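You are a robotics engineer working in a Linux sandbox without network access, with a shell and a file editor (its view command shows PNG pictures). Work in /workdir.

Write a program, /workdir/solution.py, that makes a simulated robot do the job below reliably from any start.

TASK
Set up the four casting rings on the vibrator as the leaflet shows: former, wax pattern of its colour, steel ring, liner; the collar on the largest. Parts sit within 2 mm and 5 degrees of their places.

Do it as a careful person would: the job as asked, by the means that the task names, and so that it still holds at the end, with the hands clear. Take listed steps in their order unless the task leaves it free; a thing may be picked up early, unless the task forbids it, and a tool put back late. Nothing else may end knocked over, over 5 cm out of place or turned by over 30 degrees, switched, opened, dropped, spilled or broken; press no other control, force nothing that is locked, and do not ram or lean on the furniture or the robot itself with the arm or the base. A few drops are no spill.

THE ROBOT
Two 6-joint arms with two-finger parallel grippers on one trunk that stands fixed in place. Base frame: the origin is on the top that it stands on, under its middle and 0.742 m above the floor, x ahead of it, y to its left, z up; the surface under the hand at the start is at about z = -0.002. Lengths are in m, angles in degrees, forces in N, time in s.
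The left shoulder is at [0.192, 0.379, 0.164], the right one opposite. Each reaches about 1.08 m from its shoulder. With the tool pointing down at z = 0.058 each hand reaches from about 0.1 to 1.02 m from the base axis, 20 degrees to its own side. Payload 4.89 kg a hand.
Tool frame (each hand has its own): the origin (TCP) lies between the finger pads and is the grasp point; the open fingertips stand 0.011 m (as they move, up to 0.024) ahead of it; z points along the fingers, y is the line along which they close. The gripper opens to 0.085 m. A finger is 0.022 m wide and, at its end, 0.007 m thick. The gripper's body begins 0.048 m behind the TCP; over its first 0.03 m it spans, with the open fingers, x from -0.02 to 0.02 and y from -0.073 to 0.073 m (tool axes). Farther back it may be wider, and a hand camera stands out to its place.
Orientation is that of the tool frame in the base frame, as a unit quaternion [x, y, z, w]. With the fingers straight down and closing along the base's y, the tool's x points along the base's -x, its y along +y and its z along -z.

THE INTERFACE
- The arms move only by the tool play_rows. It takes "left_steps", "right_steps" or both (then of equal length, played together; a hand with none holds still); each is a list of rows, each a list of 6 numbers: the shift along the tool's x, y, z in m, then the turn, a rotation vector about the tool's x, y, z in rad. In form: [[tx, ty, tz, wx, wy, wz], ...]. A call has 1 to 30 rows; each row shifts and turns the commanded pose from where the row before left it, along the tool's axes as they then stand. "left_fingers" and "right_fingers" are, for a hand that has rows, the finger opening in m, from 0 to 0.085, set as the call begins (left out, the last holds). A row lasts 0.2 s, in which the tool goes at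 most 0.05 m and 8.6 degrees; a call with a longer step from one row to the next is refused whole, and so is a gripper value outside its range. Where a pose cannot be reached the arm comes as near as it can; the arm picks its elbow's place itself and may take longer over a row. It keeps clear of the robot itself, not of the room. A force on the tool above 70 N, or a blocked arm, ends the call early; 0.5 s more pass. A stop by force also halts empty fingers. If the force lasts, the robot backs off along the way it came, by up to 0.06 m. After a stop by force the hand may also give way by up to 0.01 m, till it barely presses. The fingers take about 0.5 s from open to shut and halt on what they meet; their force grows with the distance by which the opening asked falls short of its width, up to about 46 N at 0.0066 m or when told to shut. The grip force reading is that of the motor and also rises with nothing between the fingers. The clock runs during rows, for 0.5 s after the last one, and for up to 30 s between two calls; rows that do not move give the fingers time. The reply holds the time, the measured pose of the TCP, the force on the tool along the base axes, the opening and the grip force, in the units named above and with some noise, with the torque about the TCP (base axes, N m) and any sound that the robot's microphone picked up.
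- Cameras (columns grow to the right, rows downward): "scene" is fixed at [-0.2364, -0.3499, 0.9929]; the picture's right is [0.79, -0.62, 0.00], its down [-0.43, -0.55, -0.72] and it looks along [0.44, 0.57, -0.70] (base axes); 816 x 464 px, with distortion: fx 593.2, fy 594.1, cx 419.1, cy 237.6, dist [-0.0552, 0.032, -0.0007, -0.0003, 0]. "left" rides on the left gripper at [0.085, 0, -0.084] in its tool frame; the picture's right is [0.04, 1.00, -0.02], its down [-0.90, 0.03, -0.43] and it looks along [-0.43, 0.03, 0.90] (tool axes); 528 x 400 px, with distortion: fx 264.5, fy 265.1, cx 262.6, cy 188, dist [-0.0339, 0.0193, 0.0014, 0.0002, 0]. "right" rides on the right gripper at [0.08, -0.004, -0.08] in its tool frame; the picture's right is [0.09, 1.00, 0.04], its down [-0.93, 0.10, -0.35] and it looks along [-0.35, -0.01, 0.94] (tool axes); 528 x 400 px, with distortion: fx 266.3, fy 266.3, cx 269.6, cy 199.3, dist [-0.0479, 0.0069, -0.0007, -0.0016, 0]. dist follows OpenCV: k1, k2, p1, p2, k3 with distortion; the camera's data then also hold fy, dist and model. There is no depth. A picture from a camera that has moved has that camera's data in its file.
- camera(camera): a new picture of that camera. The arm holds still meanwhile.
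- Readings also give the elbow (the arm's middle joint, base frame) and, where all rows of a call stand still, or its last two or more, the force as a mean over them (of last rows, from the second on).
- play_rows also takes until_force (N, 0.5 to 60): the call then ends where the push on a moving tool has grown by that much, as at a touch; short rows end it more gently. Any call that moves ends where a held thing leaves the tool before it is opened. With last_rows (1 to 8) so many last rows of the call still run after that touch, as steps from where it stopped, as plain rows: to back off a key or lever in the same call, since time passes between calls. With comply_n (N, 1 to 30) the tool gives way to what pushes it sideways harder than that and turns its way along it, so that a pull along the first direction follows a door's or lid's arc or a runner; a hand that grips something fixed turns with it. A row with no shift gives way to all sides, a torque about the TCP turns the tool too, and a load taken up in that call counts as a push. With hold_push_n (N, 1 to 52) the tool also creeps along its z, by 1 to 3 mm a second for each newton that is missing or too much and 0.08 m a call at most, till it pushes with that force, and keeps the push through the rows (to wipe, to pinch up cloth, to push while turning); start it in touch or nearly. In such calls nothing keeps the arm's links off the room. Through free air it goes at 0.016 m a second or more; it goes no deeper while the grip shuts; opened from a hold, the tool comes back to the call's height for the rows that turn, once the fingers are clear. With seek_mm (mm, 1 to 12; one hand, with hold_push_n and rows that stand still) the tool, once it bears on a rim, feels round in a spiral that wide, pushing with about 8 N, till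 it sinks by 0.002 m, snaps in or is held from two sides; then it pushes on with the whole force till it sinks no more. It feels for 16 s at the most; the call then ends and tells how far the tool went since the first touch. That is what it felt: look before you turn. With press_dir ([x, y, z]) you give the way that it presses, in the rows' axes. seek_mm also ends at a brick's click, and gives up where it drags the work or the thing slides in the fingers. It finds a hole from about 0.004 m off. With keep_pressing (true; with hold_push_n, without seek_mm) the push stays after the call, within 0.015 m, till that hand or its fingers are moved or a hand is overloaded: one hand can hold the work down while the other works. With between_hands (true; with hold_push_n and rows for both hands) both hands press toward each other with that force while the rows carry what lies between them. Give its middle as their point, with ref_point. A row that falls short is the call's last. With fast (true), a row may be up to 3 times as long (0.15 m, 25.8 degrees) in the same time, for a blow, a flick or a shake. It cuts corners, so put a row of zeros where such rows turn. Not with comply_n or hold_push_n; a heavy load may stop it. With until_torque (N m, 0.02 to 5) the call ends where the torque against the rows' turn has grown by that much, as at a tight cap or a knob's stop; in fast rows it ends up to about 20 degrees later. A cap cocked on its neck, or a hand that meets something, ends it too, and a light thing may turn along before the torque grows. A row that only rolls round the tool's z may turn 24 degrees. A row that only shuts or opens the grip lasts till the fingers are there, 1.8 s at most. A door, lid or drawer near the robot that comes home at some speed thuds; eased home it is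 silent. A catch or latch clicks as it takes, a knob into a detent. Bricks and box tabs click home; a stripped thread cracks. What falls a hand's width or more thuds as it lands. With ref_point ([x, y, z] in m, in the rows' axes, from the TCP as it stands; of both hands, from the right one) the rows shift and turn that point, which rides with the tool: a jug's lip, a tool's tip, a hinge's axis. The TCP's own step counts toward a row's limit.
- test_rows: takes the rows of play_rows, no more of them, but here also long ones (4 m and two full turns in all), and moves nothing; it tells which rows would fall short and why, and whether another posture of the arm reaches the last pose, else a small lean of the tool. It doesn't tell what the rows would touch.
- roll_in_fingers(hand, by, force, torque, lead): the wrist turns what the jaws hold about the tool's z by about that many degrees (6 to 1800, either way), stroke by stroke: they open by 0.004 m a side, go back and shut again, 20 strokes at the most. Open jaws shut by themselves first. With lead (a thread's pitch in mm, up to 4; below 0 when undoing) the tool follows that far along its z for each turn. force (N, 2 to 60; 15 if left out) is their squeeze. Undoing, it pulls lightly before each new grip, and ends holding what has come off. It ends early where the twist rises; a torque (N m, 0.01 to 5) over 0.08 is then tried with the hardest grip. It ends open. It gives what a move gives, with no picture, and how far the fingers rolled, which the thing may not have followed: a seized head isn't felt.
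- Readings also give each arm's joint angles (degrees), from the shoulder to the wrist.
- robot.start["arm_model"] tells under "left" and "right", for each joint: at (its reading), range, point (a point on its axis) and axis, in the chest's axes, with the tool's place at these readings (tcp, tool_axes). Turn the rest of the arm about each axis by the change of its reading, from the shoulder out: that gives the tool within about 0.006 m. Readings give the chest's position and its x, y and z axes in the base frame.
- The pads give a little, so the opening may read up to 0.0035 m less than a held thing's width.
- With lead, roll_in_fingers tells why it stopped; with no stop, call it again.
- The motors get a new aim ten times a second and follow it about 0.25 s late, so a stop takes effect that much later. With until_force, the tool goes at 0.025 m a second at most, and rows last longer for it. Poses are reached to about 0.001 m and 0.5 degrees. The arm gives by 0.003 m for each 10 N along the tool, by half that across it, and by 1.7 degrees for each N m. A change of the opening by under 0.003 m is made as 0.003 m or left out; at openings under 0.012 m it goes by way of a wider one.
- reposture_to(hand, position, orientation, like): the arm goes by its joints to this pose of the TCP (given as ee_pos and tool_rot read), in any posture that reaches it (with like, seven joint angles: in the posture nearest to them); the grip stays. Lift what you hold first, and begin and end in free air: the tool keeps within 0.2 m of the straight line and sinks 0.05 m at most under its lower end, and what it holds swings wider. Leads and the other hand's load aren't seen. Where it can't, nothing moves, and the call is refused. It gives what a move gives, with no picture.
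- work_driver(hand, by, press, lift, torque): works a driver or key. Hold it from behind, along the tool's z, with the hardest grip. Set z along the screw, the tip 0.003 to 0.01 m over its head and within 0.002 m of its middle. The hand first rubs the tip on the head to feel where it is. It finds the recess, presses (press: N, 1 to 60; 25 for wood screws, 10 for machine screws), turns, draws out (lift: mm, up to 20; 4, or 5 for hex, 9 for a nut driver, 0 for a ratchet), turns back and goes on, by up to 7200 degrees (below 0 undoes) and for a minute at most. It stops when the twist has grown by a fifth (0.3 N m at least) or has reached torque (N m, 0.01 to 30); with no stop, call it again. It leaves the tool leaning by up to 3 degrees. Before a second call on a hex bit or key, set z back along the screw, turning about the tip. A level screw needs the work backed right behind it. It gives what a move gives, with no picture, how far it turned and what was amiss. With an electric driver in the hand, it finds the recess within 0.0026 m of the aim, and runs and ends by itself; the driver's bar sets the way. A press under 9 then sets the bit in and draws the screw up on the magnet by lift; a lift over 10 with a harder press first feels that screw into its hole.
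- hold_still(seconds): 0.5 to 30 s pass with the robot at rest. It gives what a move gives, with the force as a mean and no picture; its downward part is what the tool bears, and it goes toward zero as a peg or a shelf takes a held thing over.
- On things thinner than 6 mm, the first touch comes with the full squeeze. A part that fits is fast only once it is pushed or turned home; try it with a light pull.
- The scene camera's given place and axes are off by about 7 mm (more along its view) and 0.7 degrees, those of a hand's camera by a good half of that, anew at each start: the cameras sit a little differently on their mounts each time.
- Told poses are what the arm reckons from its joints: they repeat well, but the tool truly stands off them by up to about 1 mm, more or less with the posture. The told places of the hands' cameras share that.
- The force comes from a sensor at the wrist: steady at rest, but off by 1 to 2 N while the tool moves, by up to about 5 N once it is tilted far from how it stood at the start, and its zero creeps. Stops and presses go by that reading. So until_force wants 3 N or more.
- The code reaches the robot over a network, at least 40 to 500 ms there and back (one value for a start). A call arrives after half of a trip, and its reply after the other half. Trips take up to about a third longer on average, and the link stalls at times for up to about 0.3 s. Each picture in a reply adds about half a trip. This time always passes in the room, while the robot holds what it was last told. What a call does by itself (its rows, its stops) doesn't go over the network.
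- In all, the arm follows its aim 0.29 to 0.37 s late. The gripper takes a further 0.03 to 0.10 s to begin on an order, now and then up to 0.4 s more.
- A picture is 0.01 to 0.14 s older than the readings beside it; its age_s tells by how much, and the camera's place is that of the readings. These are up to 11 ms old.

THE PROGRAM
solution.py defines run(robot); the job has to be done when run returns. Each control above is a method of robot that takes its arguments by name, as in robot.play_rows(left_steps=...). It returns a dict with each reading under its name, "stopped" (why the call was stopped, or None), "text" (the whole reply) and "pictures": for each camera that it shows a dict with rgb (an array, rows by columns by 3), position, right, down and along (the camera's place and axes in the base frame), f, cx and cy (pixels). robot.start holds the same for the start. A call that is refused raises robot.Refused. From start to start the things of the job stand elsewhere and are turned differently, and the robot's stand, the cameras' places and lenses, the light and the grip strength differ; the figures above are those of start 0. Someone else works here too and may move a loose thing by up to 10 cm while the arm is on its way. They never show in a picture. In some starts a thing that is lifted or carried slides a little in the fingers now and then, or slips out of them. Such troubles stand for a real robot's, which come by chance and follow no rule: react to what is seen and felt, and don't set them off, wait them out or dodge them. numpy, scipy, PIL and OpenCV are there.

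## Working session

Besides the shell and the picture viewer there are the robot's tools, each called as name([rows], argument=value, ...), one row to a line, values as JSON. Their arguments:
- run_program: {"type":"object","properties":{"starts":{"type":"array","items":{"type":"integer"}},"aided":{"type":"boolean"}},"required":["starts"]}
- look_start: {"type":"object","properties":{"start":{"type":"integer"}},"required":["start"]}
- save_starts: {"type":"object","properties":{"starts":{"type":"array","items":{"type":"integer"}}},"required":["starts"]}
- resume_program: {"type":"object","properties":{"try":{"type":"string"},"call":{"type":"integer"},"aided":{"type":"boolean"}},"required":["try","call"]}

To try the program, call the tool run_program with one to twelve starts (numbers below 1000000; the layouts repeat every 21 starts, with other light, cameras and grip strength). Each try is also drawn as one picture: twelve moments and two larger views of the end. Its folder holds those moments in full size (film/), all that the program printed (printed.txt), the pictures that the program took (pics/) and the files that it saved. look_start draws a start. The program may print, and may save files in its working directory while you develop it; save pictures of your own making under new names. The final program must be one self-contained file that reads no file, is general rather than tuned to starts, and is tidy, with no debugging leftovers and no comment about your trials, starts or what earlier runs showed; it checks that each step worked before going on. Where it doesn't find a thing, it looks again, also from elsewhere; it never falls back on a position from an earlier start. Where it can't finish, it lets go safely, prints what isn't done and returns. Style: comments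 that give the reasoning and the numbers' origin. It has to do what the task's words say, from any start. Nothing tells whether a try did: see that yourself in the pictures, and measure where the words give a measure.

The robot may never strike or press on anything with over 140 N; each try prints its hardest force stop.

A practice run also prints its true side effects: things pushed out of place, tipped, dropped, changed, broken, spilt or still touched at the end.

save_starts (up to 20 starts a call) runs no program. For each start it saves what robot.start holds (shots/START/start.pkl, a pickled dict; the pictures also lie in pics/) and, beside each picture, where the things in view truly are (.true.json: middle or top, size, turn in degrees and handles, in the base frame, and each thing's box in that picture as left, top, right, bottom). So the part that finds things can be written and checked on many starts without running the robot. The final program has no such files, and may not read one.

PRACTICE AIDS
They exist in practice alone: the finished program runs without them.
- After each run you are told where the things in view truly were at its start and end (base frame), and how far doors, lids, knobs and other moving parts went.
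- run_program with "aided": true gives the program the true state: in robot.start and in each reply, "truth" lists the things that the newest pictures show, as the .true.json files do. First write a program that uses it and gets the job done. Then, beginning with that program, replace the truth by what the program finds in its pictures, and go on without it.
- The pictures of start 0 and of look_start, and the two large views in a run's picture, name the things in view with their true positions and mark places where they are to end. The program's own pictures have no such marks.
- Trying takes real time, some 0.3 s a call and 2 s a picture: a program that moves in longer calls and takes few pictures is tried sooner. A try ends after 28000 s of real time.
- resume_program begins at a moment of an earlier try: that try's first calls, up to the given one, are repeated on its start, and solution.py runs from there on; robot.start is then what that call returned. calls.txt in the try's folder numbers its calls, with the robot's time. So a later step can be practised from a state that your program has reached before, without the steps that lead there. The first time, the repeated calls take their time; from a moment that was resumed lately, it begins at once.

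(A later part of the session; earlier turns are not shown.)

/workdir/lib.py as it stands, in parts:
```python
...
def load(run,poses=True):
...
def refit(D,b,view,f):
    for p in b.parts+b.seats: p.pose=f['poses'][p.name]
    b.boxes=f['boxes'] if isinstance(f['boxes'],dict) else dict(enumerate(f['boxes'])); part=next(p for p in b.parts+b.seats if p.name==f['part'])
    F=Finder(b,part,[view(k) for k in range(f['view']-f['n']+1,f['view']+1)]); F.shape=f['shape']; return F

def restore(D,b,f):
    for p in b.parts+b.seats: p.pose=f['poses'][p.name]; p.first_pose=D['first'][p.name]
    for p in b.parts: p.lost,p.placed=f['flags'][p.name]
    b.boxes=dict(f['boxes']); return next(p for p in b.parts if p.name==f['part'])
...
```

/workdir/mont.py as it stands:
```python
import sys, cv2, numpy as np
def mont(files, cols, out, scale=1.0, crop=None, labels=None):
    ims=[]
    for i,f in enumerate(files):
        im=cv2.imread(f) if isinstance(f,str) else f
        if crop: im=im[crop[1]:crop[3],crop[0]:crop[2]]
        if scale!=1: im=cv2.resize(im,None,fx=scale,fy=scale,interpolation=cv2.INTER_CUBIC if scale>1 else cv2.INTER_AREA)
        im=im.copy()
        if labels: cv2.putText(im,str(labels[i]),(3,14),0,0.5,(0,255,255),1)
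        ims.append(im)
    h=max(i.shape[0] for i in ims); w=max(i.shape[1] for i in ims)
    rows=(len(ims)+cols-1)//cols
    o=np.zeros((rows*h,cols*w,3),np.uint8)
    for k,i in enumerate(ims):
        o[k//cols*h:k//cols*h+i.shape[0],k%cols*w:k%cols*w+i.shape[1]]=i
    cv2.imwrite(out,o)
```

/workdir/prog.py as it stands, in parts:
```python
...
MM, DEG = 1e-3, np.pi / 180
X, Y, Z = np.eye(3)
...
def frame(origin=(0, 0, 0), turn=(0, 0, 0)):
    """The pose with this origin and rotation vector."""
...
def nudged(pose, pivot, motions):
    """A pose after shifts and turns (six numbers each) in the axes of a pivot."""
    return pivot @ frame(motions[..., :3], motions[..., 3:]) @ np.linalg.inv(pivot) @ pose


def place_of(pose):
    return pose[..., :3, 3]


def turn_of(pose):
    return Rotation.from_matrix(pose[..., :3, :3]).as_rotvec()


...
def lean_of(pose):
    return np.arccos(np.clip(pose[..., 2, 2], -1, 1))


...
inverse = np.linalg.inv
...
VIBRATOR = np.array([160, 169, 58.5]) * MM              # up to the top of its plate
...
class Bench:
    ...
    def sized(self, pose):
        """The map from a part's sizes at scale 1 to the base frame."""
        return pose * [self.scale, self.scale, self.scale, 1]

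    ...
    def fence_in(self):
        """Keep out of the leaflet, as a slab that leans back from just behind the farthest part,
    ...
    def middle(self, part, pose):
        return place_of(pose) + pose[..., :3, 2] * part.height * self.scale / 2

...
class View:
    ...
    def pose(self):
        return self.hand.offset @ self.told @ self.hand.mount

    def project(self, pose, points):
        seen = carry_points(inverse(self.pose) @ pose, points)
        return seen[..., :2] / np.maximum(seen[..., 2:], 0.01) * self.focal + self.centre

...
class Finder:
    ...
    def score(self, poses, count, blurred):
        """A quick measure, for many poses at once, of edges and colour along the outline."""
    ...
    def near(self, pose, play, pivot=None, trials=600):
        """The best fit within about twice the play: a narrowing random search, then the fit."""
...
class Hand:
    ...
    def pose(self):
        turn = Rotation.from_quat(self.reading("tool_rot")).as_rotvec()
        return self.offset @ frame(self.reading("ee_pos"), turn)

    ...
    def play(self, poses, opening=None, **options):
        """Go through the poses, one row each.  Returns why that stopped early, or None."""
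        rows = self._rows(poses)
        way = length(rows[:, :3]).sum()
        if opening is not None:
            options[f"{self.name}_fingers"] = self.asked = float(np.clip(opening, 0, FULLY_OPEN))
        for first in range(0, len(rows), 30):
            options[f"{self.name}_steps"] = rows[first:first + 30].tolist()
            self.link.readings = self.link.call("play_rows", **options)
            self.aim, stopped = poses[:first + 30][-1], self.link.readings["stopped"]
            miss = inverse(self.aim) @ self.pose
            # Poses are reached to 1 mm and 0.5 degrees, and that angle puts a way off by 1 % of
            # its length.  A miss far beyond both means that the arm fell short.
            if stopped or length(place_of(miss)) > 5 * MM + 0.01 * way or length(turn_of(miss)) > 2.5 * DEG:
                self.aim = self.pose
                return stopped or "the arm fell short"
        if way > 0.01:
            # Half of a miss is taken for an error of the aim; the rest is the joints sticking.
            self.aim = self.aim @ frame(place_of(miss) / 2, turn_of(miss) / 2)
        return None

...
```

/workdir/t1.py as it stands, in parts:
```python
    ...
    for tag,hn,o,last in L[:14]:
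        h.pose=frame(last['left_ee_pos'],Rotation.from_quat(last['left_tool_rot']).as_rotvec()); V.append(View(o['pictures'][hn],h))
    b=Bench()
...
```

```bash
cd /workdir && echo "#108"; grep -n -A12 "== small green pattern" runs/023_start108/out.txt | cut -c1-150 | head -16; echo; grep -A400 "== large orange collar" runs/023_start108/out.txt | grep -v "test_rows\|see.*\(seat\|former\|ring\)" | cut -c1-140 | head -48
```

```text
#108
125:== small green pattern left w 19.0 tilt 8 pinch 0 lean 0->0 yaw 174->174 call 467 t 748.1
126-  see  v79 pattern m 0.00 [0. 0. 0.][ 0.  0. -0.] T[ 244.2  273.5 -753. ] tilt 94 yaw -90.0
127-The small green pattern: it is not where it was seen.
128-  LOOSE
129-  measure#2 v92 m 0.39 [297. 380.  62.] lean 14
130-  measure#3 v95 m 0.36 [307. 392.  77.] lean 39
131-  measure#4 v98 m 0.42 [304. 379.  62.] lean 39
132-  measure#5 v107 m 0.39 [314. 388.  74.] lean 57
133-  measure#6 v110 m 0.38 [307. 386.  62.] lean 26
134-  measure#7 v120 m 0.23 [274.  53.   4.] lean 18
135-  test_rows: left hand would fall short: row 6, 7, 8, 9, 10 (row 6: joint 1 at its end (1 is at the shoulder); short by 0.01 m and 0.0 degrees; an
136-  test_rows: left hand would fall short: row 7, 8, 9, 10, 11 (row 7: joint 1 at its end (1 is at the shoulder); short by 0.011 m and 0.0 degrees; 
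137-  test_rows: left hand would fall short: row 6, 7, 8, 9, 10 (row 6: joint 1 at its end (1 is at the shoulder); short by 0.011 m and 0.0 degrees; a

== large orange collar left w 7.0 tilt 0 pinch 0 lean 0->0 yaw -96->-96 call 2088 t 3373.0
  see  v377 collar m 0.96 [ 0.2 -0.4  0. ][0. 0. 0.]
  see  v378 collar m 0.99 [-0. -0.  0.][0. 0. 0.]
  see  v378 collar m 0.97 [0. 0. 0.][0. 0. 0.]
  close under 1.20 read -0.3 F 8.0
  PRACTICE DROP [464. 397. 137.]
  held v379 collar m 0.00 [-0. -0. -0.][-0.  0.  0.]
  held v379 collar m 0.00 [-0. -0. -0.][-0.  0.  0.]
  held v379 collar m 0.02 [-4.2 -0.  -2.5][-0.2  0.8  0.5]
The large orange collar: it slipped out of the fingers.
  REVIEW lost: []
  measure#36 v388 m 0.85 [454. 399.   6.] lean 0
  SEARCH#8 large orange collar True placed False [454. 399.   6.] 0  cpu 5
== large orange collar left w 7.0 tilt 0 pinch 0 lean 0->0 yaw 99->99 call 2150 t 3481.8
  see  v389 collar m 0.95 [-0.1 -0.2  0. ][0. 0. 0.]
  see  v390 collar m 0.99 [0.2 0.2 0. ][0. 0. 0.]
  see  v390 collar m 0.95 [-0.1 -0.1  0. ][0. 0. 0.]
  close under 1.80 read -0.6 F 8.0
  held v391 collar m 0.00 [ 0. -0.  0.][ 0.  0. -0.]
  held v391 collar m 0.00 [ 0. -0.  0.][ 0.  0. -0.]
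  held v391 collar m 0.00 [ 0. -0.  0.][ 0.  0. -0.]
The large orange collar: it slipped out of the fingers.
  REVIEW lost: []
  measure#37 v400 m 0.95 [528. 387.   6.] lean 0
  SEARCH#9 large orange collar True placed False [528. 387.   6.] 0  cpu 5
== large orange collar left w 7.0 tilt 0 pinch 0 lean 0->0 yaw 39->39 call 2212 t 3588.0
  see  v401 collar m 0.95 [0.2 0.1 0. ][0. 0. 0.]
  see  v402 collar m 0.96 [0. 0. 0.][0. 0. 0.]
  see  v402 collar m 0.95 [-0. -0.  0.][0. 0. 0.]
  close under 1.20 read 0.6 F 55.1
  held v403 collar m 0.97 [-0.1  1.1  0. ][ 0.  -0.5 -0.1]
  held v404 collar m 0.98 [ 0.1 -0.2  0. ][0.1 0.1 0.2]
  insert True #0 height 3.1 mouth 8.1 stops [('row 6 ', 0.1441), ('row 2 ', 0.1441)]
  see  v406 collar m 0.95 [0.  0.2 3.1][0.1 0.3 0. ]
The large orange collar: it does not sit right.
  measure#38 v415 m 0.18 [410. 571.  26.] lean 87
  measure#39 v418 m 0.18 [384. 573.  25.] lean 88
  measure#40 v427 m 0.14 [282.  69.  15.] lean 12
  measure#41 v430 m 0.14 [381. 296. 132.] lean 18
  measure#42 v440 m 0.30 [263.  43.  21.] lean 90
  measure#43 v454 m 0.12 [302. 238.  78.] lean 90
  measure#44 v457 m 0.09 [425. 259.  62.] lean 4
  measure#45 v460 m 0.07 [320. 236.  63.] lean 15
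  measure#46 v463 m 0.13 [509. 234.  18.] lean 82
  SEARCH#10 large white liner False placed False False False  T[386. 374.  86.] tilt 0 age 0 cpu 76
  measure#47 v472 m 0.20 [403. 571.  29.] lean 89
  measure#48 v475 m 0.37 [391. 375.  86.] lean 20
  measure#49 v487 m 0.14 [ 50. 351.  19.] lean 79
```

```bash
cd /workdir && echo "#105"; grep -A400 "SEARCH#3" runs/023_start105/out.txt | grep -v "test_rows\|see.*\(seat\|former\)" | cut -c1-140 | head -32
```

```text
#105
  SEARCH#3 large orange collar True placed False [520. 379.  10.] 0  T[506. 499.  10.] tilt 0 age 1030 cpu 7
== large orange collar left w 7.0 tilt 0 pinch 0 lean 0->0 yaw -23->-23 call 1039 t 1493.2
  see  v180 collar m 0.96 [ 0.  -0.1  0. ][ 0.  0. -0.]
  see  v181 collar m 0.94 [ 0. -0.  0.][ 0.  0. -0.]
  see  v181 collar m 0.94 [ 0. -0.  0.][ 0.  0. -0.]
  close under 1.20 read 0.6 F 7.8
  held v182 collar m 0.67 [0.1 0.9 0. ][-0.6 -0.2  0.2]
  held v182 collar m 0.95 [-0.   1.1 -0.1][-1.5 -1.1 -0.2]
  see  v182 ring m 0.72 [0.1 0.2 0. ][ 0.  0. -0.] T[0.5 0.1 0.2] tilt 0 yaw 187.0
  see  v182 ring m 0.72 [0.1 0.2 0. ][ 0.  0. -0.] T[0.5 0.  0.2] tilt 0 yaw 187.0
  held v183 collar m 0.97 [0.1 0.2 0. ][-0.8  0.1  0.2]
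  insert True #0 height 3.3 mouth 8.4 stops [('row 7 ', 0.1528), ('row 2 ', 0.1527)]
  see  v185 collar m 0.96 [ 0.4 -0.3  2.9][-0.1  0.4 -0. ]
The large orange collar: it does not sit right.
  see  v188 ring m 0.21 [-1.1 -0.1  0. ][ 0.  0. -0.] T[1.5 0.1 0.2] tilt 0 yaw 187.0
  measure#4 v194 m 0.57 [409. 362.  97.] lean 2
  SEARCH#4 large white liner True placed False [409. 362.  97.] 2  T[409. 361.  93.] tilt 0 age 0 cpu 8
  see  v194 ring m 0.47 [ 0.2 -0.   0. ][ 0.  0. -0.] T[ 0.5 -0.1  0.2] tilt 0 yaw -5.0
  see  v194 ring m 0.61 [-0.3  0.1  0. ][ 0.  0. -0.] T[0.1 0.  0.2] tilt 0 yaw 20.0
  see  v194 ring m 0.57 [0.4 0.3 0. ][ 0.  0. -0.] T[ 0.5 -0.1  0.2] tilt 0 yaw 10.0
  REVIEW lost: ['large white liner']
The large white liner: neither hand can get at it.
  see  v197 ring m 0.26 [-0.2  0.8 -0.3][-0.1 -0.1 -0. ] T[ 0.4 -0.9  0.4] tilt 0 yaw 187.0
  see  v197 ring m 0.48 [-1.2  3.9 -4.5][ 6.2  4.1 -0. ] T[-0.6 -0.9  4.7] tilt 0 yaw 187.0
  measure#5 v203 m 0.00 [414. 364.  92.] lean 18
  measure#6 v212 m 0.28 [287.  48.  -2.] lean 83
  measure#7 v215 m 0.27 [273.  47.  23.] lean 89
  measure#8 v218 m 0.10 [365. 394.  90.] lean 15
  measure#9 v221 m 0.19 [571. 575.  40.] lean 85
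  measure#10 v231 m 0.14 [366. 306.  90.] lean 13
  measure#11 v234 m 0.27 [136. 481.  10.] lean 89
  measure#12 v248 m 0.10 [466. 366.  88.] lean 20
```

```bash
cd /workdir && cat lib.py | head -70; cat t36.py
```

```text
from progdev import *
import pickle,time,sys,glob
from mont import mont
class FakeRobot:
    def __init__(s,start): s.start=start
def load(run,poses=True):
    D=pickle.load(open(f'runs/{run}/log.pkl','rb')); b=Bench(); arms=Arms(FakeRobot(D['start']),b); H={h.name:h for h in arms.hands}
    for n,(m,o) in D['hands'].items(): H[n].mount,H[n].offset,H[n].calibrated=m,o,True
    B=D['bench']; b.scale,b.table,b.vibrator=B['scale'],B['table'],B['vibrator']; b.stand_box('vibrator',place_of(b.vibrator),VIBRATOR)
    for p in b.seats+(b.parts if poses else []): p.pose=B['poses'][p.name]
    for p in b.parts: p.first_pose=D.get('first',{}).get(p.name)
    b.fence_in()
    shots=[]; last=D['start']
    for i,(n,kw,o) in enumerate(D['calls']):
        if n=='camera': shots.append((i,kw['camera'],o,last))
        elif n!='test_rows' and isinstance(o,dict): last=o
    def view(k):
        i,h,o,last=shots[k]; H[h].link.readings=last; v=View(o['pictures'][h],H[h]); v.tool=H[h].pose; v.truth={t['name']:t for t in o.get('truth',[])}; return v
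    D['shots']=shots
    return D,b,arms,view
def tname(p):
    return {'former':f'{p.colour} rubber former','pattern':f'{p.colour} wax pattern','ring':f'{SIZES[p.size]} casting ring','liner':f'{SIZES[p.size]} ring liner','collar':'orange overflow collar'}.get(p.kind)
def draw(F,v,pose,half=40,size=240,label=''):
    e=F.edges(v,pose); c=v.project(pose@F.shape,F.part.height*.6*Z[None])[0].round(); k=size/(2*half)
    M=np.array([[k,0,size/2-k*c[0]],[0,k,size/2-k*c[1]]])
    im=cv2.warpAffine(v.rgb[...,::-1].copy(),M,(size,size),flags=cv2.INTER_CUBIC).clip(0,255).astype(np.uint8)
    if e:
        m=v.project(pose@F.shape,e.points); r=((m-e.pixels)*e.normals).sum(1)
        for q,d,x in zip(m,e.doubt,r):
            cv2.circle(im,tuple(np.int32(np.round(M@[*q,1]))),1,(0,0,0) if np.isinf(d) else (255,255,255) if abs(x)<.6 else (255,0,255),-1)
    cv2.putText(im,label,(3,14),0,.45,(0,255,255),1)
    return im
def refit(D,b,view,f):
    for p in b.parts+b.seats: p.pose=f['poses'][p.name]
    b.boxes=f['boxes'] if isinstance(f['boxes'],dict) else dict(enumerate(f['boxes'])); part=next(p for p in b.parts+b.seats if p.name==f['part'])
    F=Finder(b,part,[view(k) for k in range(f['view']-f['n']+1,f['view']+1)]); F.shape=f['shape']; return F

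def restore(D,b,f):
    for p in b.parts+b.seats: p.pose=f['poses'][p.name]; p.first_pose=D['first'][p.name]
    for p in b.parts: p.lost,p.placed=f['flags'][p.name]
    b.boxes=dict(f['boxes']); return next(p for p in b.parts if p.name==f['part'])
def layout(st):
    B=pickle.load(open('tmp/layouts.pkl','rb'))[st]; b=Bench(); arms=Arms(FakeRobot(pickle.load(open(f'shots/{st%21}/start.pkl','rb'))),b)
    for h in arms.hands: h.calibrated=True
    b.scale,b.table,b.vibrator=B['scale'],B['table'],B['vibrator']; b.stand_box('vibrator',place_of(b.vibrator),VIBRATOR)
    for p in b.seats+b.parts:
        p.pose=p.first_pose=B['poses'][p.name]; p.lost=False
        if st==16 and p.name=='mini yellow pattern': p.pose=p.first_pose=frame([.302,.592,.003],yaw_of(b.vibrator)*Z)
        if p.kind=='pattern': b.stand_box(p.name,place_of(p.pose),RACK_PIECE)
    b.fence_in()
    return b,arms
from lib import *
# t36.py half run:view:kind[:nth] ...
ims=[]; cache={}
for a in sys.argv[2:]:
    run,k,kind,*n=a.split(':'); k=int(k); n=int(n[0]) if n else 0
    if run not in cache: cache={run:load(run)}
    D,b,arms,view=cache[run]
    f=[f for f in D['fits'] if f['view']==k and kind in f['part']][n]; F=refit(D,b,view,f)
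    for v in F.views: ims.append(draw(F,v,f['got'],half=int(sys.argv[1]),size=300,label=f"{run[-2:]} v{k} {kind} {f['match']:.2f}"))
mont(ims,4,'tmp/m.png')
```

```bash
cd /workdir && export OMP_NUM_THREADS=1 && ls -la runs/023_start108/log.pkl; cat > t49.py <<'E'
from lib import *
# raw crops: t49.py half run:view:kind ...
ims=[]; cache={}
for a in sys.argv[2:]:
    run,k,kind=a.split(':'); k=int(k); half=int(sys.argv[1]); size=320
    if run not in cache: cache.clear(); cache[run]=load(run)
    D,b,arms,view=cache[run]
    f=min([f for f in D['fits'] if kind in f['part']],key=lambda f:abs(f['view']-k)); v=view(k)
    p=next(p for p in b.parts if p.name==f['part'])
    c=v.project(b.sized(f['got']),p.height*.6*Z[None])[0].round(); s=size/(2*half)
    im=cv2.warpAffine(v.rgb[...,::-1].copy(),np.array([[s,0,size/2-s*c[0]],[0,s,size/2-s*c[1]]]),(size,size),flags=cv2.INTER_CUBIC).clip(0,255).astype(np.uint8)
    cv2.putText(im,f'{run[-3:]} v{k}',(3,14),0,.5,(0,255,255),1); ims.append(im)
mont(ims,4,'tmp/m.png')
E
python t49.py 80 023_start108:378:collar 023_start108:390:collar 023_start108:402:collar 023_start108:406:collar 023_start105:181:collar 023_start105:185:collar 022_start28:152:collar 022_start28:156:collar
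```

```text
-rw-r--r-- 1 agent agent 425438791 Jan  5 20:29 runs/023_start108/log.pkl
```

View /workdir/tmp/m.png

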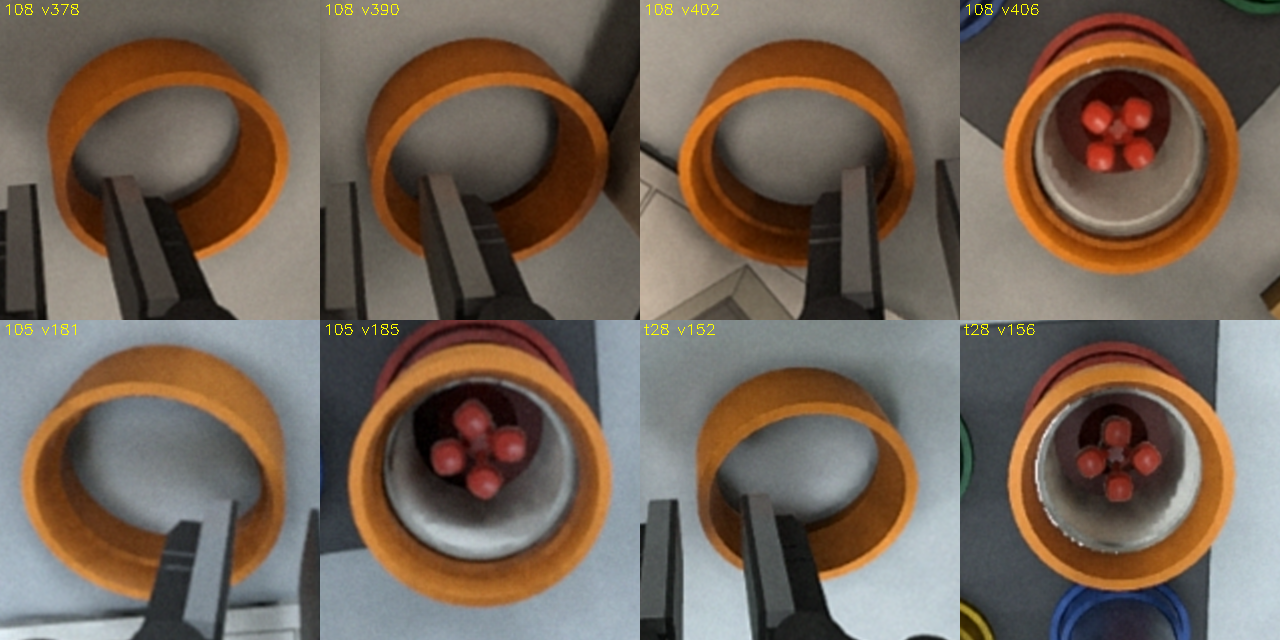

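```bash
cd /workdir && export OMP_NUM_THREADS=1 && cat > t50.py <<'E'
from lib import *
for run in ['019_start24','019_start25','019_start31','019_start32','020_start28','020_start52']:
    try: D,b,arms,view=load(run)
    except Exception as e: print(run,e); continue
    txt=open(f'runs/{run}/out.txt').read(); name=[l for l in txt.splitlines() if 'slipped' in l][0][4:].split(':')[0]
    l=[l for l in txt.split('slipped')[1].splitlines() if 'SEARCH' in l and name in l][0]
    print(run,name,(place_of(D['first'][name])*1000).round(),l[-45:])
E
python t50.py; grep -A75 "SEARCH#6" runs/023_start106/out.txt | grep -v test_rows | cut -c1-130 | head -24; grep -A14 "== mini yellow former" runs/023_start106/out.txt | cut -c1-130; du -sh runs; df -h /workdir | tail -1
```

```text
019_start24 large steel ring [479. 248.  -5.] g True placed False [484. 263.  22.] 0  cpu 6
019_start25 small green former [459. 479.  -4.] r True placed False [459. 479.   3.] 0  cpu 4
019_start31 small steel ring [188. 252.  -3.] True placed False [216. 289.  14.] 90  cpu 11
019_start32 large white liner [323. 173.  -2.]  True placed False [408. 224.  22.] 90  cpu 6
020_start28 small green former [438. 487.  -0.] True placed False [440. 488.  11.] 178  cpu 4
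020_start52 large steel ring [488. 249.  -3.]  True placed False [523. 277.  21.] 90  cpu 7
  SEARCH#6 small white liner True placed False [368. 271.  19.] 0  T[367. 271.  19.] tilt 180 age 0 cpu 7
== small white liner left w 35.2 tilt 8 pinch 0 lean 0->0 yaw -93->-93 call 1012 t 1475.0
  see  v187 liner m 0.95 [-0.3 -0.3  0. ][0. 0. 0.] T[-0.2 -0.2 -0. ] tilt 180 yaw 100.0
  see  v188 liner m 0.99 [0.4 0.2 0. ][0. 0. 0.] T[-0.6 -0.4 -0. ] tilt 180 yaw 100.0
  see  v188 liner m 0.79 [-0.3 -0.2  0. ][0. 0. 0.] T[-0.3 -0.2 -0. ] tilt 180 yaw 100.0
  close under 2.00 read -0.4 F 17.1
  held v189 liner m 0.43 [ 0.3 -0.2  0. ][-0.1 -0.2  0. ] T[ -0.3 -12.3  -4.7] tilt 138 yaw 95.0
  held v189 liner m 0.72 [-0.1 -0.3 -4.2][ -0. -22.  -0.] T[ 0.2 -5.4 -3.4] tilt 138 yaw 95.0
  held v189 liner m 0.92 [-2.  -0.2 -1.3][  0.7 -16.4   0.2] T[-0.3 -9.1 -5. ] tilt 138 yaw 95.0
  see  v189 ring m 0.94 [-0.2  0.1  0. ][0. 0. 0.] T[ 0.1 -0.1  0.6] tilt 0 yaw -5.0
  insert False #0 height 48.7 mouth 51.2 stops [('row 9 ', 0.1752)]
  held v190 liner m 0.88 [-0.2 -0.   0. ][ 0.1 -0.  -0. ] T[-0.  -8.3 -2.1] tilt 158 yaw 97.0
  see  v190 ring m 0.90 [ 0.2 -0.1  0. ][0. 0. 0.] T[-0.2 -0.1  0.6] tilt 0 yaw -6.0
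  insert False #1 height 48.6 mouth 51.2 stops [('row 9 ', 0.1751)]
  held v191 liner m 0.88 [-0.   0.2  0. ][ 0.1 -0.  -0. ] T[-0.1 -8.4 -2.4] tilt 159 yaw 98.0
  see  v191 ring m 0.90 [ 0.  -0.1  0. ][0. 0. 0.] T[-0.2 -1.   0.6] tilt 0 yaw -6.0
  insert False #2 height 48.7 mouth 51.2 stops [('row 9 ', 0.1752)]
  held v192 liner m 0.88 [0.  0.2 0. ][ 0.1 -0.  -0. ] T[-0.5 -8.4 -1.9] tilt 158 yaw 97.0
  see  v192 ring m 0.90 [ 0.3 -0.2  0. ][0. 0. 0.] T[-0.5 -0.8  0.6] tilt 0 yaw -5.0
  insert False #3 height 49.1 mouth 51.2 stops [('row 7 ', 0.1755)]
  held v193 liner m 0.87 [ 0.1 -0.2  0. ][ 0.1 -0.   0. ] T[-0.3 -7.9 -2.7] tilt 158 yaw 98.0
  see  v193 ring m 0.92 [-0.5 -0.4  0. ][0. 0. 0.] T[ 0.  -0.4  0.6] tilt 0 yaw -6.0
  insert False #4 height 49.3 mouth 51.2 stops [('row 7 ', 0.1757)]
  held v194 liner m 0.86 [-0.2  0.2  0. ][ 0.1  0.  -0. ] T[-0.5 -8.3 -2.7] tilt 158 yaw 98.0
== mini yellow former left w 41.9 tilt 8 pinch 0 lean 0->0 yaw 57->57 call 100 t 168.1
  see  v22 former m 0.96 [ 0.3 -0.2  0. ][0. 0. 0.] T[ 0.2 -0.5 -0. ] tilt 0 yaw -4.0
  see  v23 former m 0.93 [ 0.1 -0.2  0. ][0. 0. 0.] T[ 0.2 -0.3 -0. ] tilt 0 yaw -4.0
  see  v23 former m 0.92 [-0.   0.1  0. ][0. 0. 0.] T[ 0.2 -0.4 -0. ] tilt 0 yaw -4.0
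  close under 6.00 read -4.3 F 9.5
  held v24 former m 0.86 [-0.7 -0.1 -0.1][0.2 0.  0. ] T[ 0.8  0.  -0.6] tilt 0 yaw -9.0
  see  v24 seat m 1.00 [ 0.  -0.2  0. ][0. 0. 0.]
  held v25 former m 0.43 [0.5 0.2 0. ][ 0.5 -0.1  0. ] T[-0.3 -0.4 -2.9] tilt 5 yaw -9.0
  held v25 former m 0.86 [-0.   0.4 -0.1][-0.2 -4.9 -0.1] T[-0.1 -0.3 -2.7] tilt 5 yaw -9.0
  insert True #0 height 1.3 mouth 5.2 stops [('row 4 ', 0.0895), ('row 2 ', 0.0887)]
  see  v27 former m 0.58 [-0.1  0.2  0.8][ 0.4 -0.   0. ] T[ 0.2 -0.  -2.2] tilt 5 yaw -9.0
  see  v27 former m 0.81 [1.  0.8 1.9][ 3.3 -3.7  0. ] T[-0.3 -0.2 -3.3] tilt 5 yaw -9.0
The mini yellow former: it does not sit right.
  REVIEW lost: []
  measure#0 v36 m 0.84 [311. 337.  67.] lean 5
11G	runs
/dev/vda        252G   12G   70G  15% /
```

```bash
cd /workdir && export OMP_NUM_THREADS=1 && python t36.py 90 023_start106:188:liner 023_start106:189:liner:2 023_start106:190:liner 023_start106:27:former:1 && cat src/c_*.py | sed -n 1,400p | grep -n "def \|^[A-Z_, ]* =" 
```

```text
6:HUES = {"red": (358, 16, 0.55), "orange": (22, 11, 0.58), "yellow": (47, 13, 0.6),
13:TRACE_MATCH, FAINT_MATCH, FAIR_MATCH, GOOD_MATCH = 0.27, 0.38, 0.45, 0.52
17:def ramp(values, low, high):
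21:def sample(image, pixels, method=cv2.INTER_LINEAR):
32:    def __init__(self, picture, hand):
53:    def _find_grain(self):
65:    def _balance_colours(self):
72:    def tint(self, colour):
88:    def pose(self):
91:    def project(self, pose, points):
95:    def shows(self, points, margin=0):
100:def camera_pose(picture):
111:    def __init__(self, bench, part, views, squash=np.eye(4)):
117:    def _trace(self, view, poses, count):
124:    def score(self, poses, count, blurred):
145:    def edges(self, view, pose, reach=1.5):
191:    def fit(self, pose, pivot, play, start=np.zeros(6)):
196:        def moved(amounts):
199:        def misses(amounts):
227:    def _colours(self, points):
236:    def is_bare(self, pose):
253:    def near(self, pose, play, pivot=None, trials=600):
267:    def simplest(self, pose, plays, pivot=None):
278:    def among(self, poses, play, wanted):
296:def play_of(level, height, lean=0.0, yaw=0.0):
```

View /workdir/tmp/m.png

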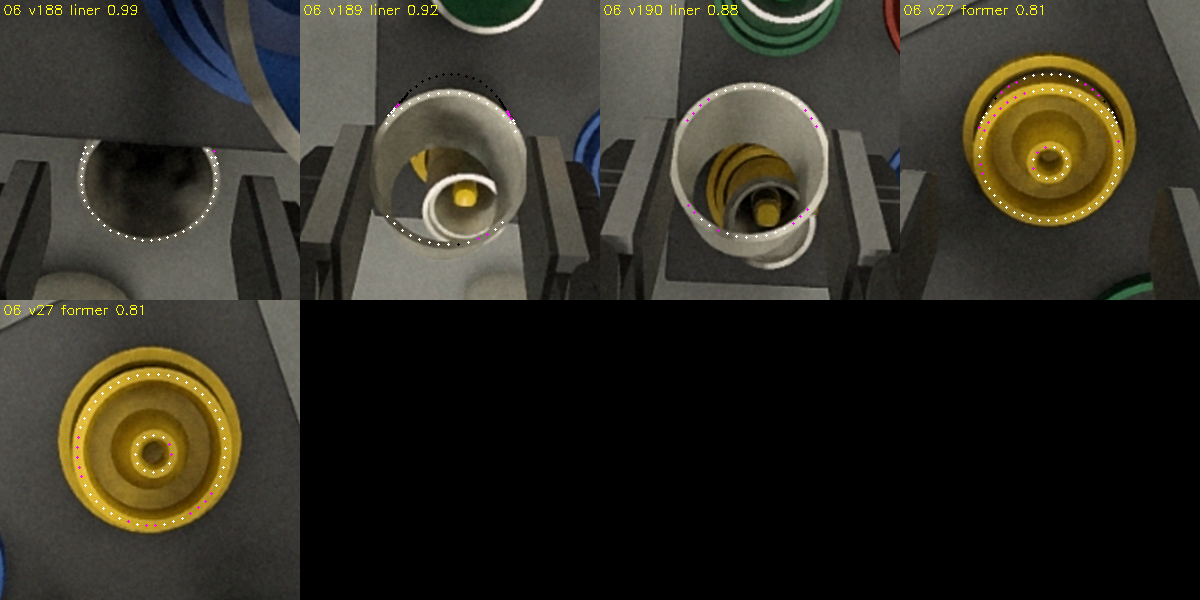

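```bash
cd /workdir && sed -n 104,299p src/c_vision.py
```

```text
class Finder:
    """Finds one part in some views.

    A search may shift and turn the part in the axes of a pivot; play holds the standard
    deviations of these six motions.  Squash maps the part's own axes to its shape in a grip."""

    def __init__(self, bench, part, views, squash=np.eye(4)):
        self.bench, self.part, self.views = bench, part, views
        self.shape = bench.sized(squash)
        # Once a liner is told from the rings it only has to be grey, for the hand shades it.
        self.colour = "steel" if part.kind == "liner" and part.pose is not None else part.colour

    def _trace(self, view, poses, count):
        models = poses @ self.shape
        outline = self.part.outline(place_of(inverse(models) @ view.pose), count)
        outer = view.project(models, outline.outer)
        step = view.project(models, outline.outer + outline.step) - outer
        return outline, outer, view.project(models, outline.inner), step

    def score(self, poses, count, blurred):
        """A quick measure, for many poses at once, of edges and colour along the outline."""
        sums = np.zeros((4, len(poses)))
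        middles = carry_points(poses @ self.shape, self.part.height / 2 * Z[None])[:, 0]
        for view in self.views:
            shown = np.flatnonzero(view.shows(middles))
            for first in range(0, len(shown), 1000):
                some = shown[first:first + 1000]
                outline, outer, inner, step = self._trace(view, poses[some], count)
                span = length(step) + 1e-9
                right, down = step[..., 0] / span, step[..., 1] / span
                outside, inside = sample(view.grain[blurred], outer), sample(view.grain[blurred], inner)
                grain = np.where(outline.rim[..., None], (outside + inside) / 2, outside)
                edge = grain[..., 0] * (right ** 2 - down ** 2) + grain[..., 1] * 2 * right * down
                weight = span * outline.seen * (1 + outline.rim)
                weight *= outside[..., 2] / (weight.sum(1, keepdims=True) + 1e-9)
                tint = sample(view.tint(self.colour), (outer + inner) / 2)
                sums[:, some] += [(weight * value).sum(1) for value in (1, edge, tint, edge * tint)]
        edge, tint, both = sums[1:] / (np.maximum(sums[0], 0.6) + 0.1)
        return 0.2 * tint + 0.5 * edge * tint + 0.5 * both

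    def edges(self, view, pose, reach=1.5):
        """Where the picture has each piece of the outline, to a fraction of a pixel.

        Across a piece, the colours should be one blurred step, or two on a rim.  Their levels
        are left free; how well that fits, over shifts of up to reach pixels, gives the shift
        and its doubt."""
        outline, *traced = self._trace(view, pose[None], 48)
        points = np.where(outline.rim[0, :, None], (outline.outer + outline.inner)[0] / 2, outline.outer[0])
        outer, inner, step = (field[0] for field in traced)
        share = length(step) * outline.seen[0] * (1 + 2 * outline.rim[0])
        used = outline.seen[0] & (length(step) > 0.7) & (sample(view.free, outer) > 0.99)
        if view.hand.calibrated:
            places = carry_points(pose @ self.shape, points[used])
            used[used] = ~self.bench.hides(place_of(view.pose), places, self.part)
        if not used.any():
            return None
        outer, inner, step, rim = outer[used], inner[used], step[used], outline.rim[0, used]
        normals = unit(step[:, ::-1] * [1, -1])
        width = ((outer - inner) * normals).sum(1)
        normals, width = normals * np.where(width < 0, -1, 1)[:, None], np.abs(width) * rim
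        across = np.arange(4, -4.1 - min(width.max(), 12), -0.5)
        line = outer[:, None] + across[:, None] * normals[:, None]
        colours = np.mean([sample(view.rgb, line + k * step[:, None], cv2.INTER_CUBIC)
                           for k in (-0.3, 0, 0.3)], 0)
        window = np.clip(reach + 2 + width[:, None] / 2 - np.abs(across + width[:, None] / 2), 0, 1)
        shifts = np.linspace(-reach, reach, 15)
        past = np.broadcast_to(across - shifts[:, None], (len(outer), 15, len(across)))
        blur = 1.3                                      # sqrt(2) times the cameras' 0.9 px
        steps = np.stack([np.ones_like(past), erf(past / blur),
                          erf((past + width[:, None, None]) / blur)], -2) * window[:, None, None]
        colours = colours * window[..., None]
        sums = steps @ colours[:, None]
        levels = np.linalg.solve(steps @ np.swapaxes(steps, -1, -2) + 1e-4 * np.eye(3), sums)
        misfit = (colours ** 2).sum((1, 2))[:, None] - (levels * sums).sum((2, 3))
        least = misfit.min(1, keepdims=True)
        # Neighbouring samples and the three colours share their errors, about 6 of them each.
        noise = 6 * (least / (3 * (window ** 2).sum(1, keepdims=True)) + 3)
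        odds = np.exp((least - misfit) / (2 * noise))
        odds /= odds.sum(1, keepdims=True)
        shift = odds @ shifts
        doubt = np.sqrt(np.maximum(odds @ shifts ** 2 - shift ** 2, 0) + 0.2 ** 2)
        tint = sample(view.tint(self.colour), (outer + inner) / 2 + shift[:, None] * normals)
        doubt[(doubt > 0.55) | (odds[:, 0] + odds[:, -1] > 0.25) | (tint < 0.2)] = np.inf
        pixels = view.project(pose @ self.shape, points[used]) + shift[:, None] * normals
        return Edges(points[used], pixels, normals, doubt, share[used] / share.sum())

    def fit(self, pose, pivot, play, start=np.zeros(6)):
        """Robust least squares on the edges, held toward the given pose as firmly as play says.

        A seventh unknown lets the size give by 0.4 %, the doubt of the kit's figures, so that a
        single picture does not read too much distance out of a part's apparent size."""
        def moved(amounts):
            return nudged(pose, pivot, amounts[..., :6] * play)

        def misses(amounts):
            growth = 0.004 * amounts[:, 6, None, None]
            top = self.part.height * Z
            return np.concatenate([
                ((view.project(moved(amounts) @ self.shape, e.points + growth * (e.points - top))
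                  - e.pixels) * e.normals).sum(-1) for view, e in found], 1)

        amounts = np.append(start, 0.0)
        views = [view for view in self.views if view.shows(place_of(moved(amounts))[None], -40)[0]]
        for reach in (2.0, 1.5, 1.5):
            found = [(view, self.edges(view, moved(amounts), reach)) for view in views]
            found = [(view, e) for view, e in found if e]
            if not found:
                return Sighting(moved(amounts), 0.0, 0.0)
            doubt = np.concatenate([e.doubt for _, e in found])
            for _ in range(5):
                miss = misses(amounts + np.vstack([np.zeros(7), 1e-3 * np.eye(7)])) / doubt
                slopes, trust = (miss[1:] - miss[0]) / 1e-3, 1 / (1 + (miss[0] / 1.5) ** 2)
                amounts -= np.linalg.solve((slopes * trust) @ slopes.T + 4 * np.eye(7),
                                           (slopes * trust) @ miss[0] + 4 * amounts)
        share = np.concatenate([e.share for _, e in found])
        # A tooth is not quite round: its outline strays from the model's by about 0.3 mm.
        slack = 1.0 if self.part.kind == "pattern" else 0.7
        hits = np.isfinite(doubt) * np.exp(-(misses(amounts[None])[0] / slack) ** 4)
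        if self.is_bare(moved(amounts)):
            hits *= 0
        return Sighting(moved(amounts), float(hits @ share / max(share.sum(), 0.3)), share.sum())

    def _colours(self, points):
        """Hue, saturation and value of some points in all views; not a number where one is hidden."""
        colours = []
        for view in self.views:
            pixels = view.project(np.eye(4), points)
            shown = (sample(view.free, pixels) > 0.99) & ~self.bench.hides(place_of(view.pose), points, self.part)
            colours.append(np.where(shown[:, None], sample(view.hsv, pixels), np.nan))
        return np.reshape(colours, (-1, 3)).T

    def is_bare(self, pose):
        """Whether what looks like the part at this pose is only the place that it goes into."""
        bench, part = self.bench, self.part
        if part.kind == "liner":
            # An empty ring's inner edge looks like a liner's rim.  But its bore mirrors the former,
            # with a saturation of 0.3 to 0.9, where a liner's stays under 0.2.
            bore = circle((part.height - 7 * MM) * Z, part.radius - part.wall, 24)
            depths = self._colours(carry_points(pose @ self.shape, bore))[1]
            return (depths > 0.26).sum() > 0.5 * np.isfinite(depths).sum()
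        if part.kind == "pattern" and bench.support(part).placed and bench.is_near_home(part, pose):
            # An empty socket looks like a hub.  But its top is about twice as bright as its hole.
            former = bench.sized(bench.support(part).pose)
            top, hole = (self._colours(carry_points(former, circle(SOCKET[2] * Z, radius, 12)))[2]
                         for radius in (SOCKET[0] - SOCKET[1] / 2, SOCKET[0] / 3))
            return (top > 1.3 * hole).sum() > 0.75 * np.isfinite(top + hole).sum()
        return False

    def near(self, pose, play, pivot=None, trials=600):
        """The best fit within about twice the play: a narrowing random search, then the fit."""
        if pivot is None:
            pivot = frame(carry_points(pose @ self.shape, self.part.height * 0.7 * Z[None])[0])
        chance, best = np.random.default_rng(0), np.zeros((1, 6))
        for stage, spread in enumerate((1.2, 0.5, 0.25, 0.12, 0.06)):
            count = trials if stage == 0 else trials // 2
            amounts = best[np.arange(count) % len(best)] + spread * chance.standard_normal((count, 6))
            amounts = np.vstack([best, amounts])
            poses = nudged(pose, pivot, amounts * play)
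            scores = self.score(poses, 24, blurred=stage < 3) - 0.002 * (amounts ** 2).sum(1)
            best = amounts[np.argsort(-scores)[:10 - 2 * stage]]
        return self.fit(pose, pivot, play, best[0])

    def simplest(self, pose, plays, pivot=None):
        """The fit with the least of these plays, unless one with more is clearly better."""
        best = None
        for play, trials, margin in zip(plays, (150, 1000, 3000), (0, 0.15, 0.25)):
            sighting = self.near(pose, play, pivot, trials)
            if best is None or sighting.match > best.match + margin:
                best = sighting
            if best.match > 0.8:
                break
        return best

    def among(self, poses, play, wanted):
        """The best few sightings, well apart, that start from any of a great many poses."""
        poses = poses[np.argsort(-self.score(poses, 12, blurred=True))]
        # Only the best of each small cell goes on, or one large patch of colour takes all places.
        cells = np.round(self.bench.middle(self.part, poses)[:, :2] / (6 * MM))
        poses = poses[np.sort(np.unique(cells, axis=0, return_index=True)[1])[:120]]
        pivots = frame(self.bench.middle(self.part, poses))[:, None]
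        motions = np.random.default_rng(0).standard_normal((25, 6)) * play
        poses = nudged(poses[:, None], pivots, motions).reshape(-1, 4, 4)
        poses = poses[np.argsort(-self.score(poses, 24, blurred=True))]
        sightings = []
        while len(poses) and len(sightings) < wanted:
            sightings.append(self.near(poses[0], play, trials=150))
            middles = self.bench.middle(self.part, poses)
            poses = poses[length(middles - middles[0]) > 12 * MM]
        return sorted(sightings, key=lambda sighting: -sighting.match)


def play_of(level, height, lean=0.0, yaw=0.0):
    """Play in mm and degrees: in the two level directions, in height, in lean and in yaw."""
    return np.array([level * MM, level * MM, height * MM, lean * DEG, lean * DEG, yaw * DEG])
```

```bash
cd /workdir && export OMP_NUM_THREADS=1 && cat > t51.py <<'E'
from lib import *
D,b,arms,view=load('023_start106')
fs=[f for f in D['fits'] if f['view']==189 and 'liner' in f['part']]; f=fs[0]; F=refit(D,b,view,f)
pv=f['pivot']
for sw in (0,-15,-25,-35,-45):
    p0=nudged(f['pose'],pv,np.array([0,0,0,0,sw*DEG,0]))
    r=F.near(p0,np.repeat([MM,DEG],3)*[1.5,.4,3,1,4,1],pv,1000)
    m=inverse(pv)@r.pose@inverse(f['pose'])@pv
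    print(sw,round(r.match,2),(place_of(m)*1e3).round(1),(turn_of(m)/DEG).round(1),F.score(r.pose[None],24,False).round(3),'lean',round(lean_of(r.pose)/DEG))
i=D['shots'][188][0]
for n,k,o in D['calls'][i:D['shots'][189][0]]:
    if n=='play_rows': t={t['name']:t for t in o.get('truth',[])}.get('small ring liner'); print(o['left_ee_pos'],o['left_force'],o['left_grasp_force'],o['stopped'],t and (t['centre'],t['tilt']))
print(b.vibrator[:3,3],b.scale)
E
python t51.py
```

```text
0 0.8 [-1.6 -0.3 -1.9] [  0.3 -18.    0. ] [0.66] lean 18
-15 0.87 [-1.6 -0.2 -1.8] [  0.4 -17.7   0.1] [0.66] lean 17
-25 0.82 [-1.1 -0.2 -2.5] [  0.4 -20.8   0.1] [0.69] lean 20
-35 0.86 [-0.6 -0.2 -2.1] [  0.1 -39.1   0. ] [0.72] lean 39
-45 0.77 [-0.9 -0.2 -1.3] [  0.1 -42.1   0.1] [0.65] lean 42
[0.3673, 0.2686, 0.0565] [0.0, 0.6, 0.3] 0.1 None ([0.367, 0.271, 0.019], 180)
[0.3673, 0.2686, 0.0565] [0.0, 0.6, 0.4] 0.0 None ([0.367, 0.271, 0.019], 180)
[0.3673, 0.2686, 0.0566] [0.0, 0.7, 0.6] 17.1 None ([0.367, 0.271, 0.019], 180)
[0.3667, 0.2678, 0.0696] [-2.7, -0.8, -6.9] 17.7 None ([0.366, 0.263, 0.033], 156)
[0.3053, 0.3878, 0.1962] [-0.4, 0.9, -0.4] 17.0 None ([0.305, 0.378, 0.162], 138)
[0.3053, 0.3877, 0.1962] [-0.3, 1.2, -0.4] 18.0 None ([0.305, 0.378, 0.162], 138)
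[ 0.36  0.38 -0.  ] 1.0666728689216962
```

```bash
cd /workdir && export OMP_NUM_THREADS=1 && grep -A16 "SEARCH#4" runs/023_start102/out.txt | grep -v test_rows | cut -c1-130; grep -E "^==.*blue former|insert True" runs/023_start102/out.txt | sed -n 3,30p | grep -A1 "blue former" | cut -c1-100; cat > t52.py <<'E'
from lib import *
# t52.py run search# : why no plan
for a in sys.argv[1:]:
    run,k=a.split(':'); D,b,arms,view=load(run); s=D['searches'][int(k)]; p=restore(D,b,s)
    nxt=D['searches'][int(k)+1]['view'] if int(k)+1<len(D['searches']) else 1e9
    m=max([m for m in D['measures'] if m['part']==p.name and s['view']<m['view']<=nxt],key=lambda m:m['match']); p.pose=m['got']; p.lost=False; b.fence_in()
    pickle.dump(dict(poses={q.name:q.pose for q in b.parts+b.seats},first=D['first'],flags={q.name:(q.lost,q.placed) for q in b.parts},boxes=b.boxes,scale=b.scale,table=b.table,vibrator=b.vibrator,part=p.name,start=D['start']),open(f'tmp/case_{run}_{k}.pkl','wb'))
    loc=inverse(b.vibrator)@p.pose
    print(a,p.name,'local',(b.middle(p,loc)*1e3).round(),'axis',loc[:3,2],'half',VIBRATOR*b.scale/2*1e3,'zone',place_of(inverse(b.vibrator)@b.zones[0][0]@frame(-b.zones[0][1]*(X+Z)))*1e3)
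    del D
E
python t52.py 023_start101:2 023_start107:1 023_start107:2 023_start109:3 023_start109:4 023_start102:4
```

```text
  SEARCH#4 medium blue former True placed False [232. 548.  21.] 90  T[232. 547.  20.] tilt 90 age 0 cpu 6
== medium blue former left w 48.8 tilt 45 pinch 7 lean 90->0 yaw 91->99 call 527 t 864.8
  see  v104 former m 0.69 [-0.2 -0.3 -0.2][0.3 0.  0.4] T[  0.2  -1.  -32.4] tilt 90 yaw 270.0
  see  v105 former m 0.66 [-0.   0.2  0. ][-0.7 -0.  -0.3] T[  0.1  -1.1 -32.5] tilt 90 yaw 270.0
  see  v105 former m 0.66 [0.  0.1 0.5][0.4 0.  0.1] T[  0.1  -1.3 -33. ] tilt 90 yaw 270.0
  close under 6.00 read -4.4 F 15.9
  held v106 former m 0.84 [-0.3  0.2 -0.2][ 1.  -0.5  0. ] T[-0.7  1.3 -5.1] tilt 178 yaw -18.0
  see  v106 seat m 0.84 [-0.2  0.2  0. ][0. 0. 0.]
  insert False #0 height 3.9 mouth 4.6 stops [('row 4 ', 0.0828)]
  held v107 former m 0.71 [-0.1  0.  -0.1][ 0.4 -0.4 -0. ] T[-0.5  1.9 -4.8] tilt 178 yaw -18.0
  held v107 former m 0.94 [-0.  -0.   0.3][ 0.3 -2.   0.1] T[-0.5  1.7 -5.3] tilt 178 yaw -18.0
  see  v107 seat m 0.85 [0.  0.3 0. ][0. 0. 0.]
  insert False #1 height 4.3 mouth 4.6 stops [('row 3 ', 0.0831)]
  held v108 former m 0.70 [-0.3 -0.1 -0.2][ 0.2 -0.7 -0.1] T[ 0.2  1.5 -4.9] tilt 178 yaw -18.0
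  held v108 former m 0.93 [-0.  -0.2 -0.1][ 0.1 -1.6  0. ] T[ 0.2  1.1 -5. ] tilt 178 yaw -18.0
  see  v108 seat m 0.85 [0. 0. 0.][0. 0. 0.]
  insert False #2 height 4.1 mouth 4.6 stops [('row 4 ', 0.0832)]
== medium blue former right w 48.8 tilt 8 pinch 0 lean 0->0 yaw 144->144 call 357 t 544.6
== medium blue former left w 48.8 tilt 145 pinch 0 lean 179->90 yaw -167->90 call 468 t 764.3
== medium blue former left w 48.8 tilt 45 pinch 7 lean 90->0 yaw 91->99 call 527 t 864.8
== medium blue former left w 48.8 tilt 45 pinch -7 lean 90->0 yaw -84->-81 call 686 t 1104.6
== medium blue former left w 48.8 tilt 45 pinch 7 lean 90->0 yaw 91->69 call 846 t 1359.0
== medium blue former left w 48.8 tilt 45 pinch -7 lean 90->0 yaw -85->-51 call 995 t 1577.1
  insert True #0 height 2.1 mouth 4.6 stops [('row 4 ', 0.0837), ('row 2 ', 0.0835)]
--
== medium blue former left w 48.8 tilt 45 pinch 7 lean 90->0 yaw 89->129 call 1879 t 2916.6
== medium blue former left w 48.8 tilt 65 pinch 7 lean 90->0 yaw 94->114 call 2022 t 3124.0
  insert True #6 height 2.5 mouth 4.6 stops [('row 4 ', 0.0769), ('row 2 ', 0.0769)]
== medium blue former left w 48.8 tilt 0 pinch 0 lean 2->0 yaw -134->-141 call 2159 t 3315.9
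== medium blue former left w 48.8 tilt 0 pinch 0 lean 5->0 yaw -53->-51 call 2298 t 3510.5
  insert True #6 height 2.7 mouth 4.6 stops [('row 5 ', 0.0815), ('row 2 ', 0.0815)]
== medium blue former left w 48.8 tilt 135 pinch 4 lean 173->68 yaw -116->-150 call 2435 t 3713.6
== medium blue former right w 48.8 tilt 135 pinch 4 lean 173->68 yaw 84->150 call 2506 t 3829.7
== medium blue former left w 48.8 tilt 135 pinch 0 lean 170->68 yaw -100->-150 call 2582 t 3981.3
== medium blue former right w 48.8 tilt 8 pinch 0 lean 0->0 yaw -81->-66 call 2633 t 4070.3
  insert True #0 height 1.5 mouth 4.6 stops [('row 5 ', 0.0812), ('row 2 ', 0.0812)]
023_start101:2 medium blue pattern local [98. 54.  6.] axis [0.14 0.98 0.15] half [76.3  80.59 27.9 ] zone [210.   0.   0.]
023_start107:1 mini yellow pattern local [  9. 148.   6.] axis [ 0.01 -1.   -0.04] half [81.85 86.45 29.92] zone [194.7  -0.    0. ]
023_start107:2 medium blue pattern local [100.   4.   7.] axis [0.   0.99 0.15] half [81.85 86.45 29.92] zone [194.7  -0.    0. ]
023_start109:3 large red pattern local [131.  65.  14.] axis [ 0. -0. -1.] half [75.05 79.27 27.44] zone [210.   0.   0.]
023_start109:4 large red pattern local [108. 144.  14.] axis [ 0. -0. -1.] half [75.05 79.27 27.44] zone [210.   0.   0.]
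023_start102:4 medium blue former local [-143.  179.   25.] axis [-0.11  0.99  0.  ] half [74.87 79.09 27.38] zone [190.22  -0.     0.  ]
```

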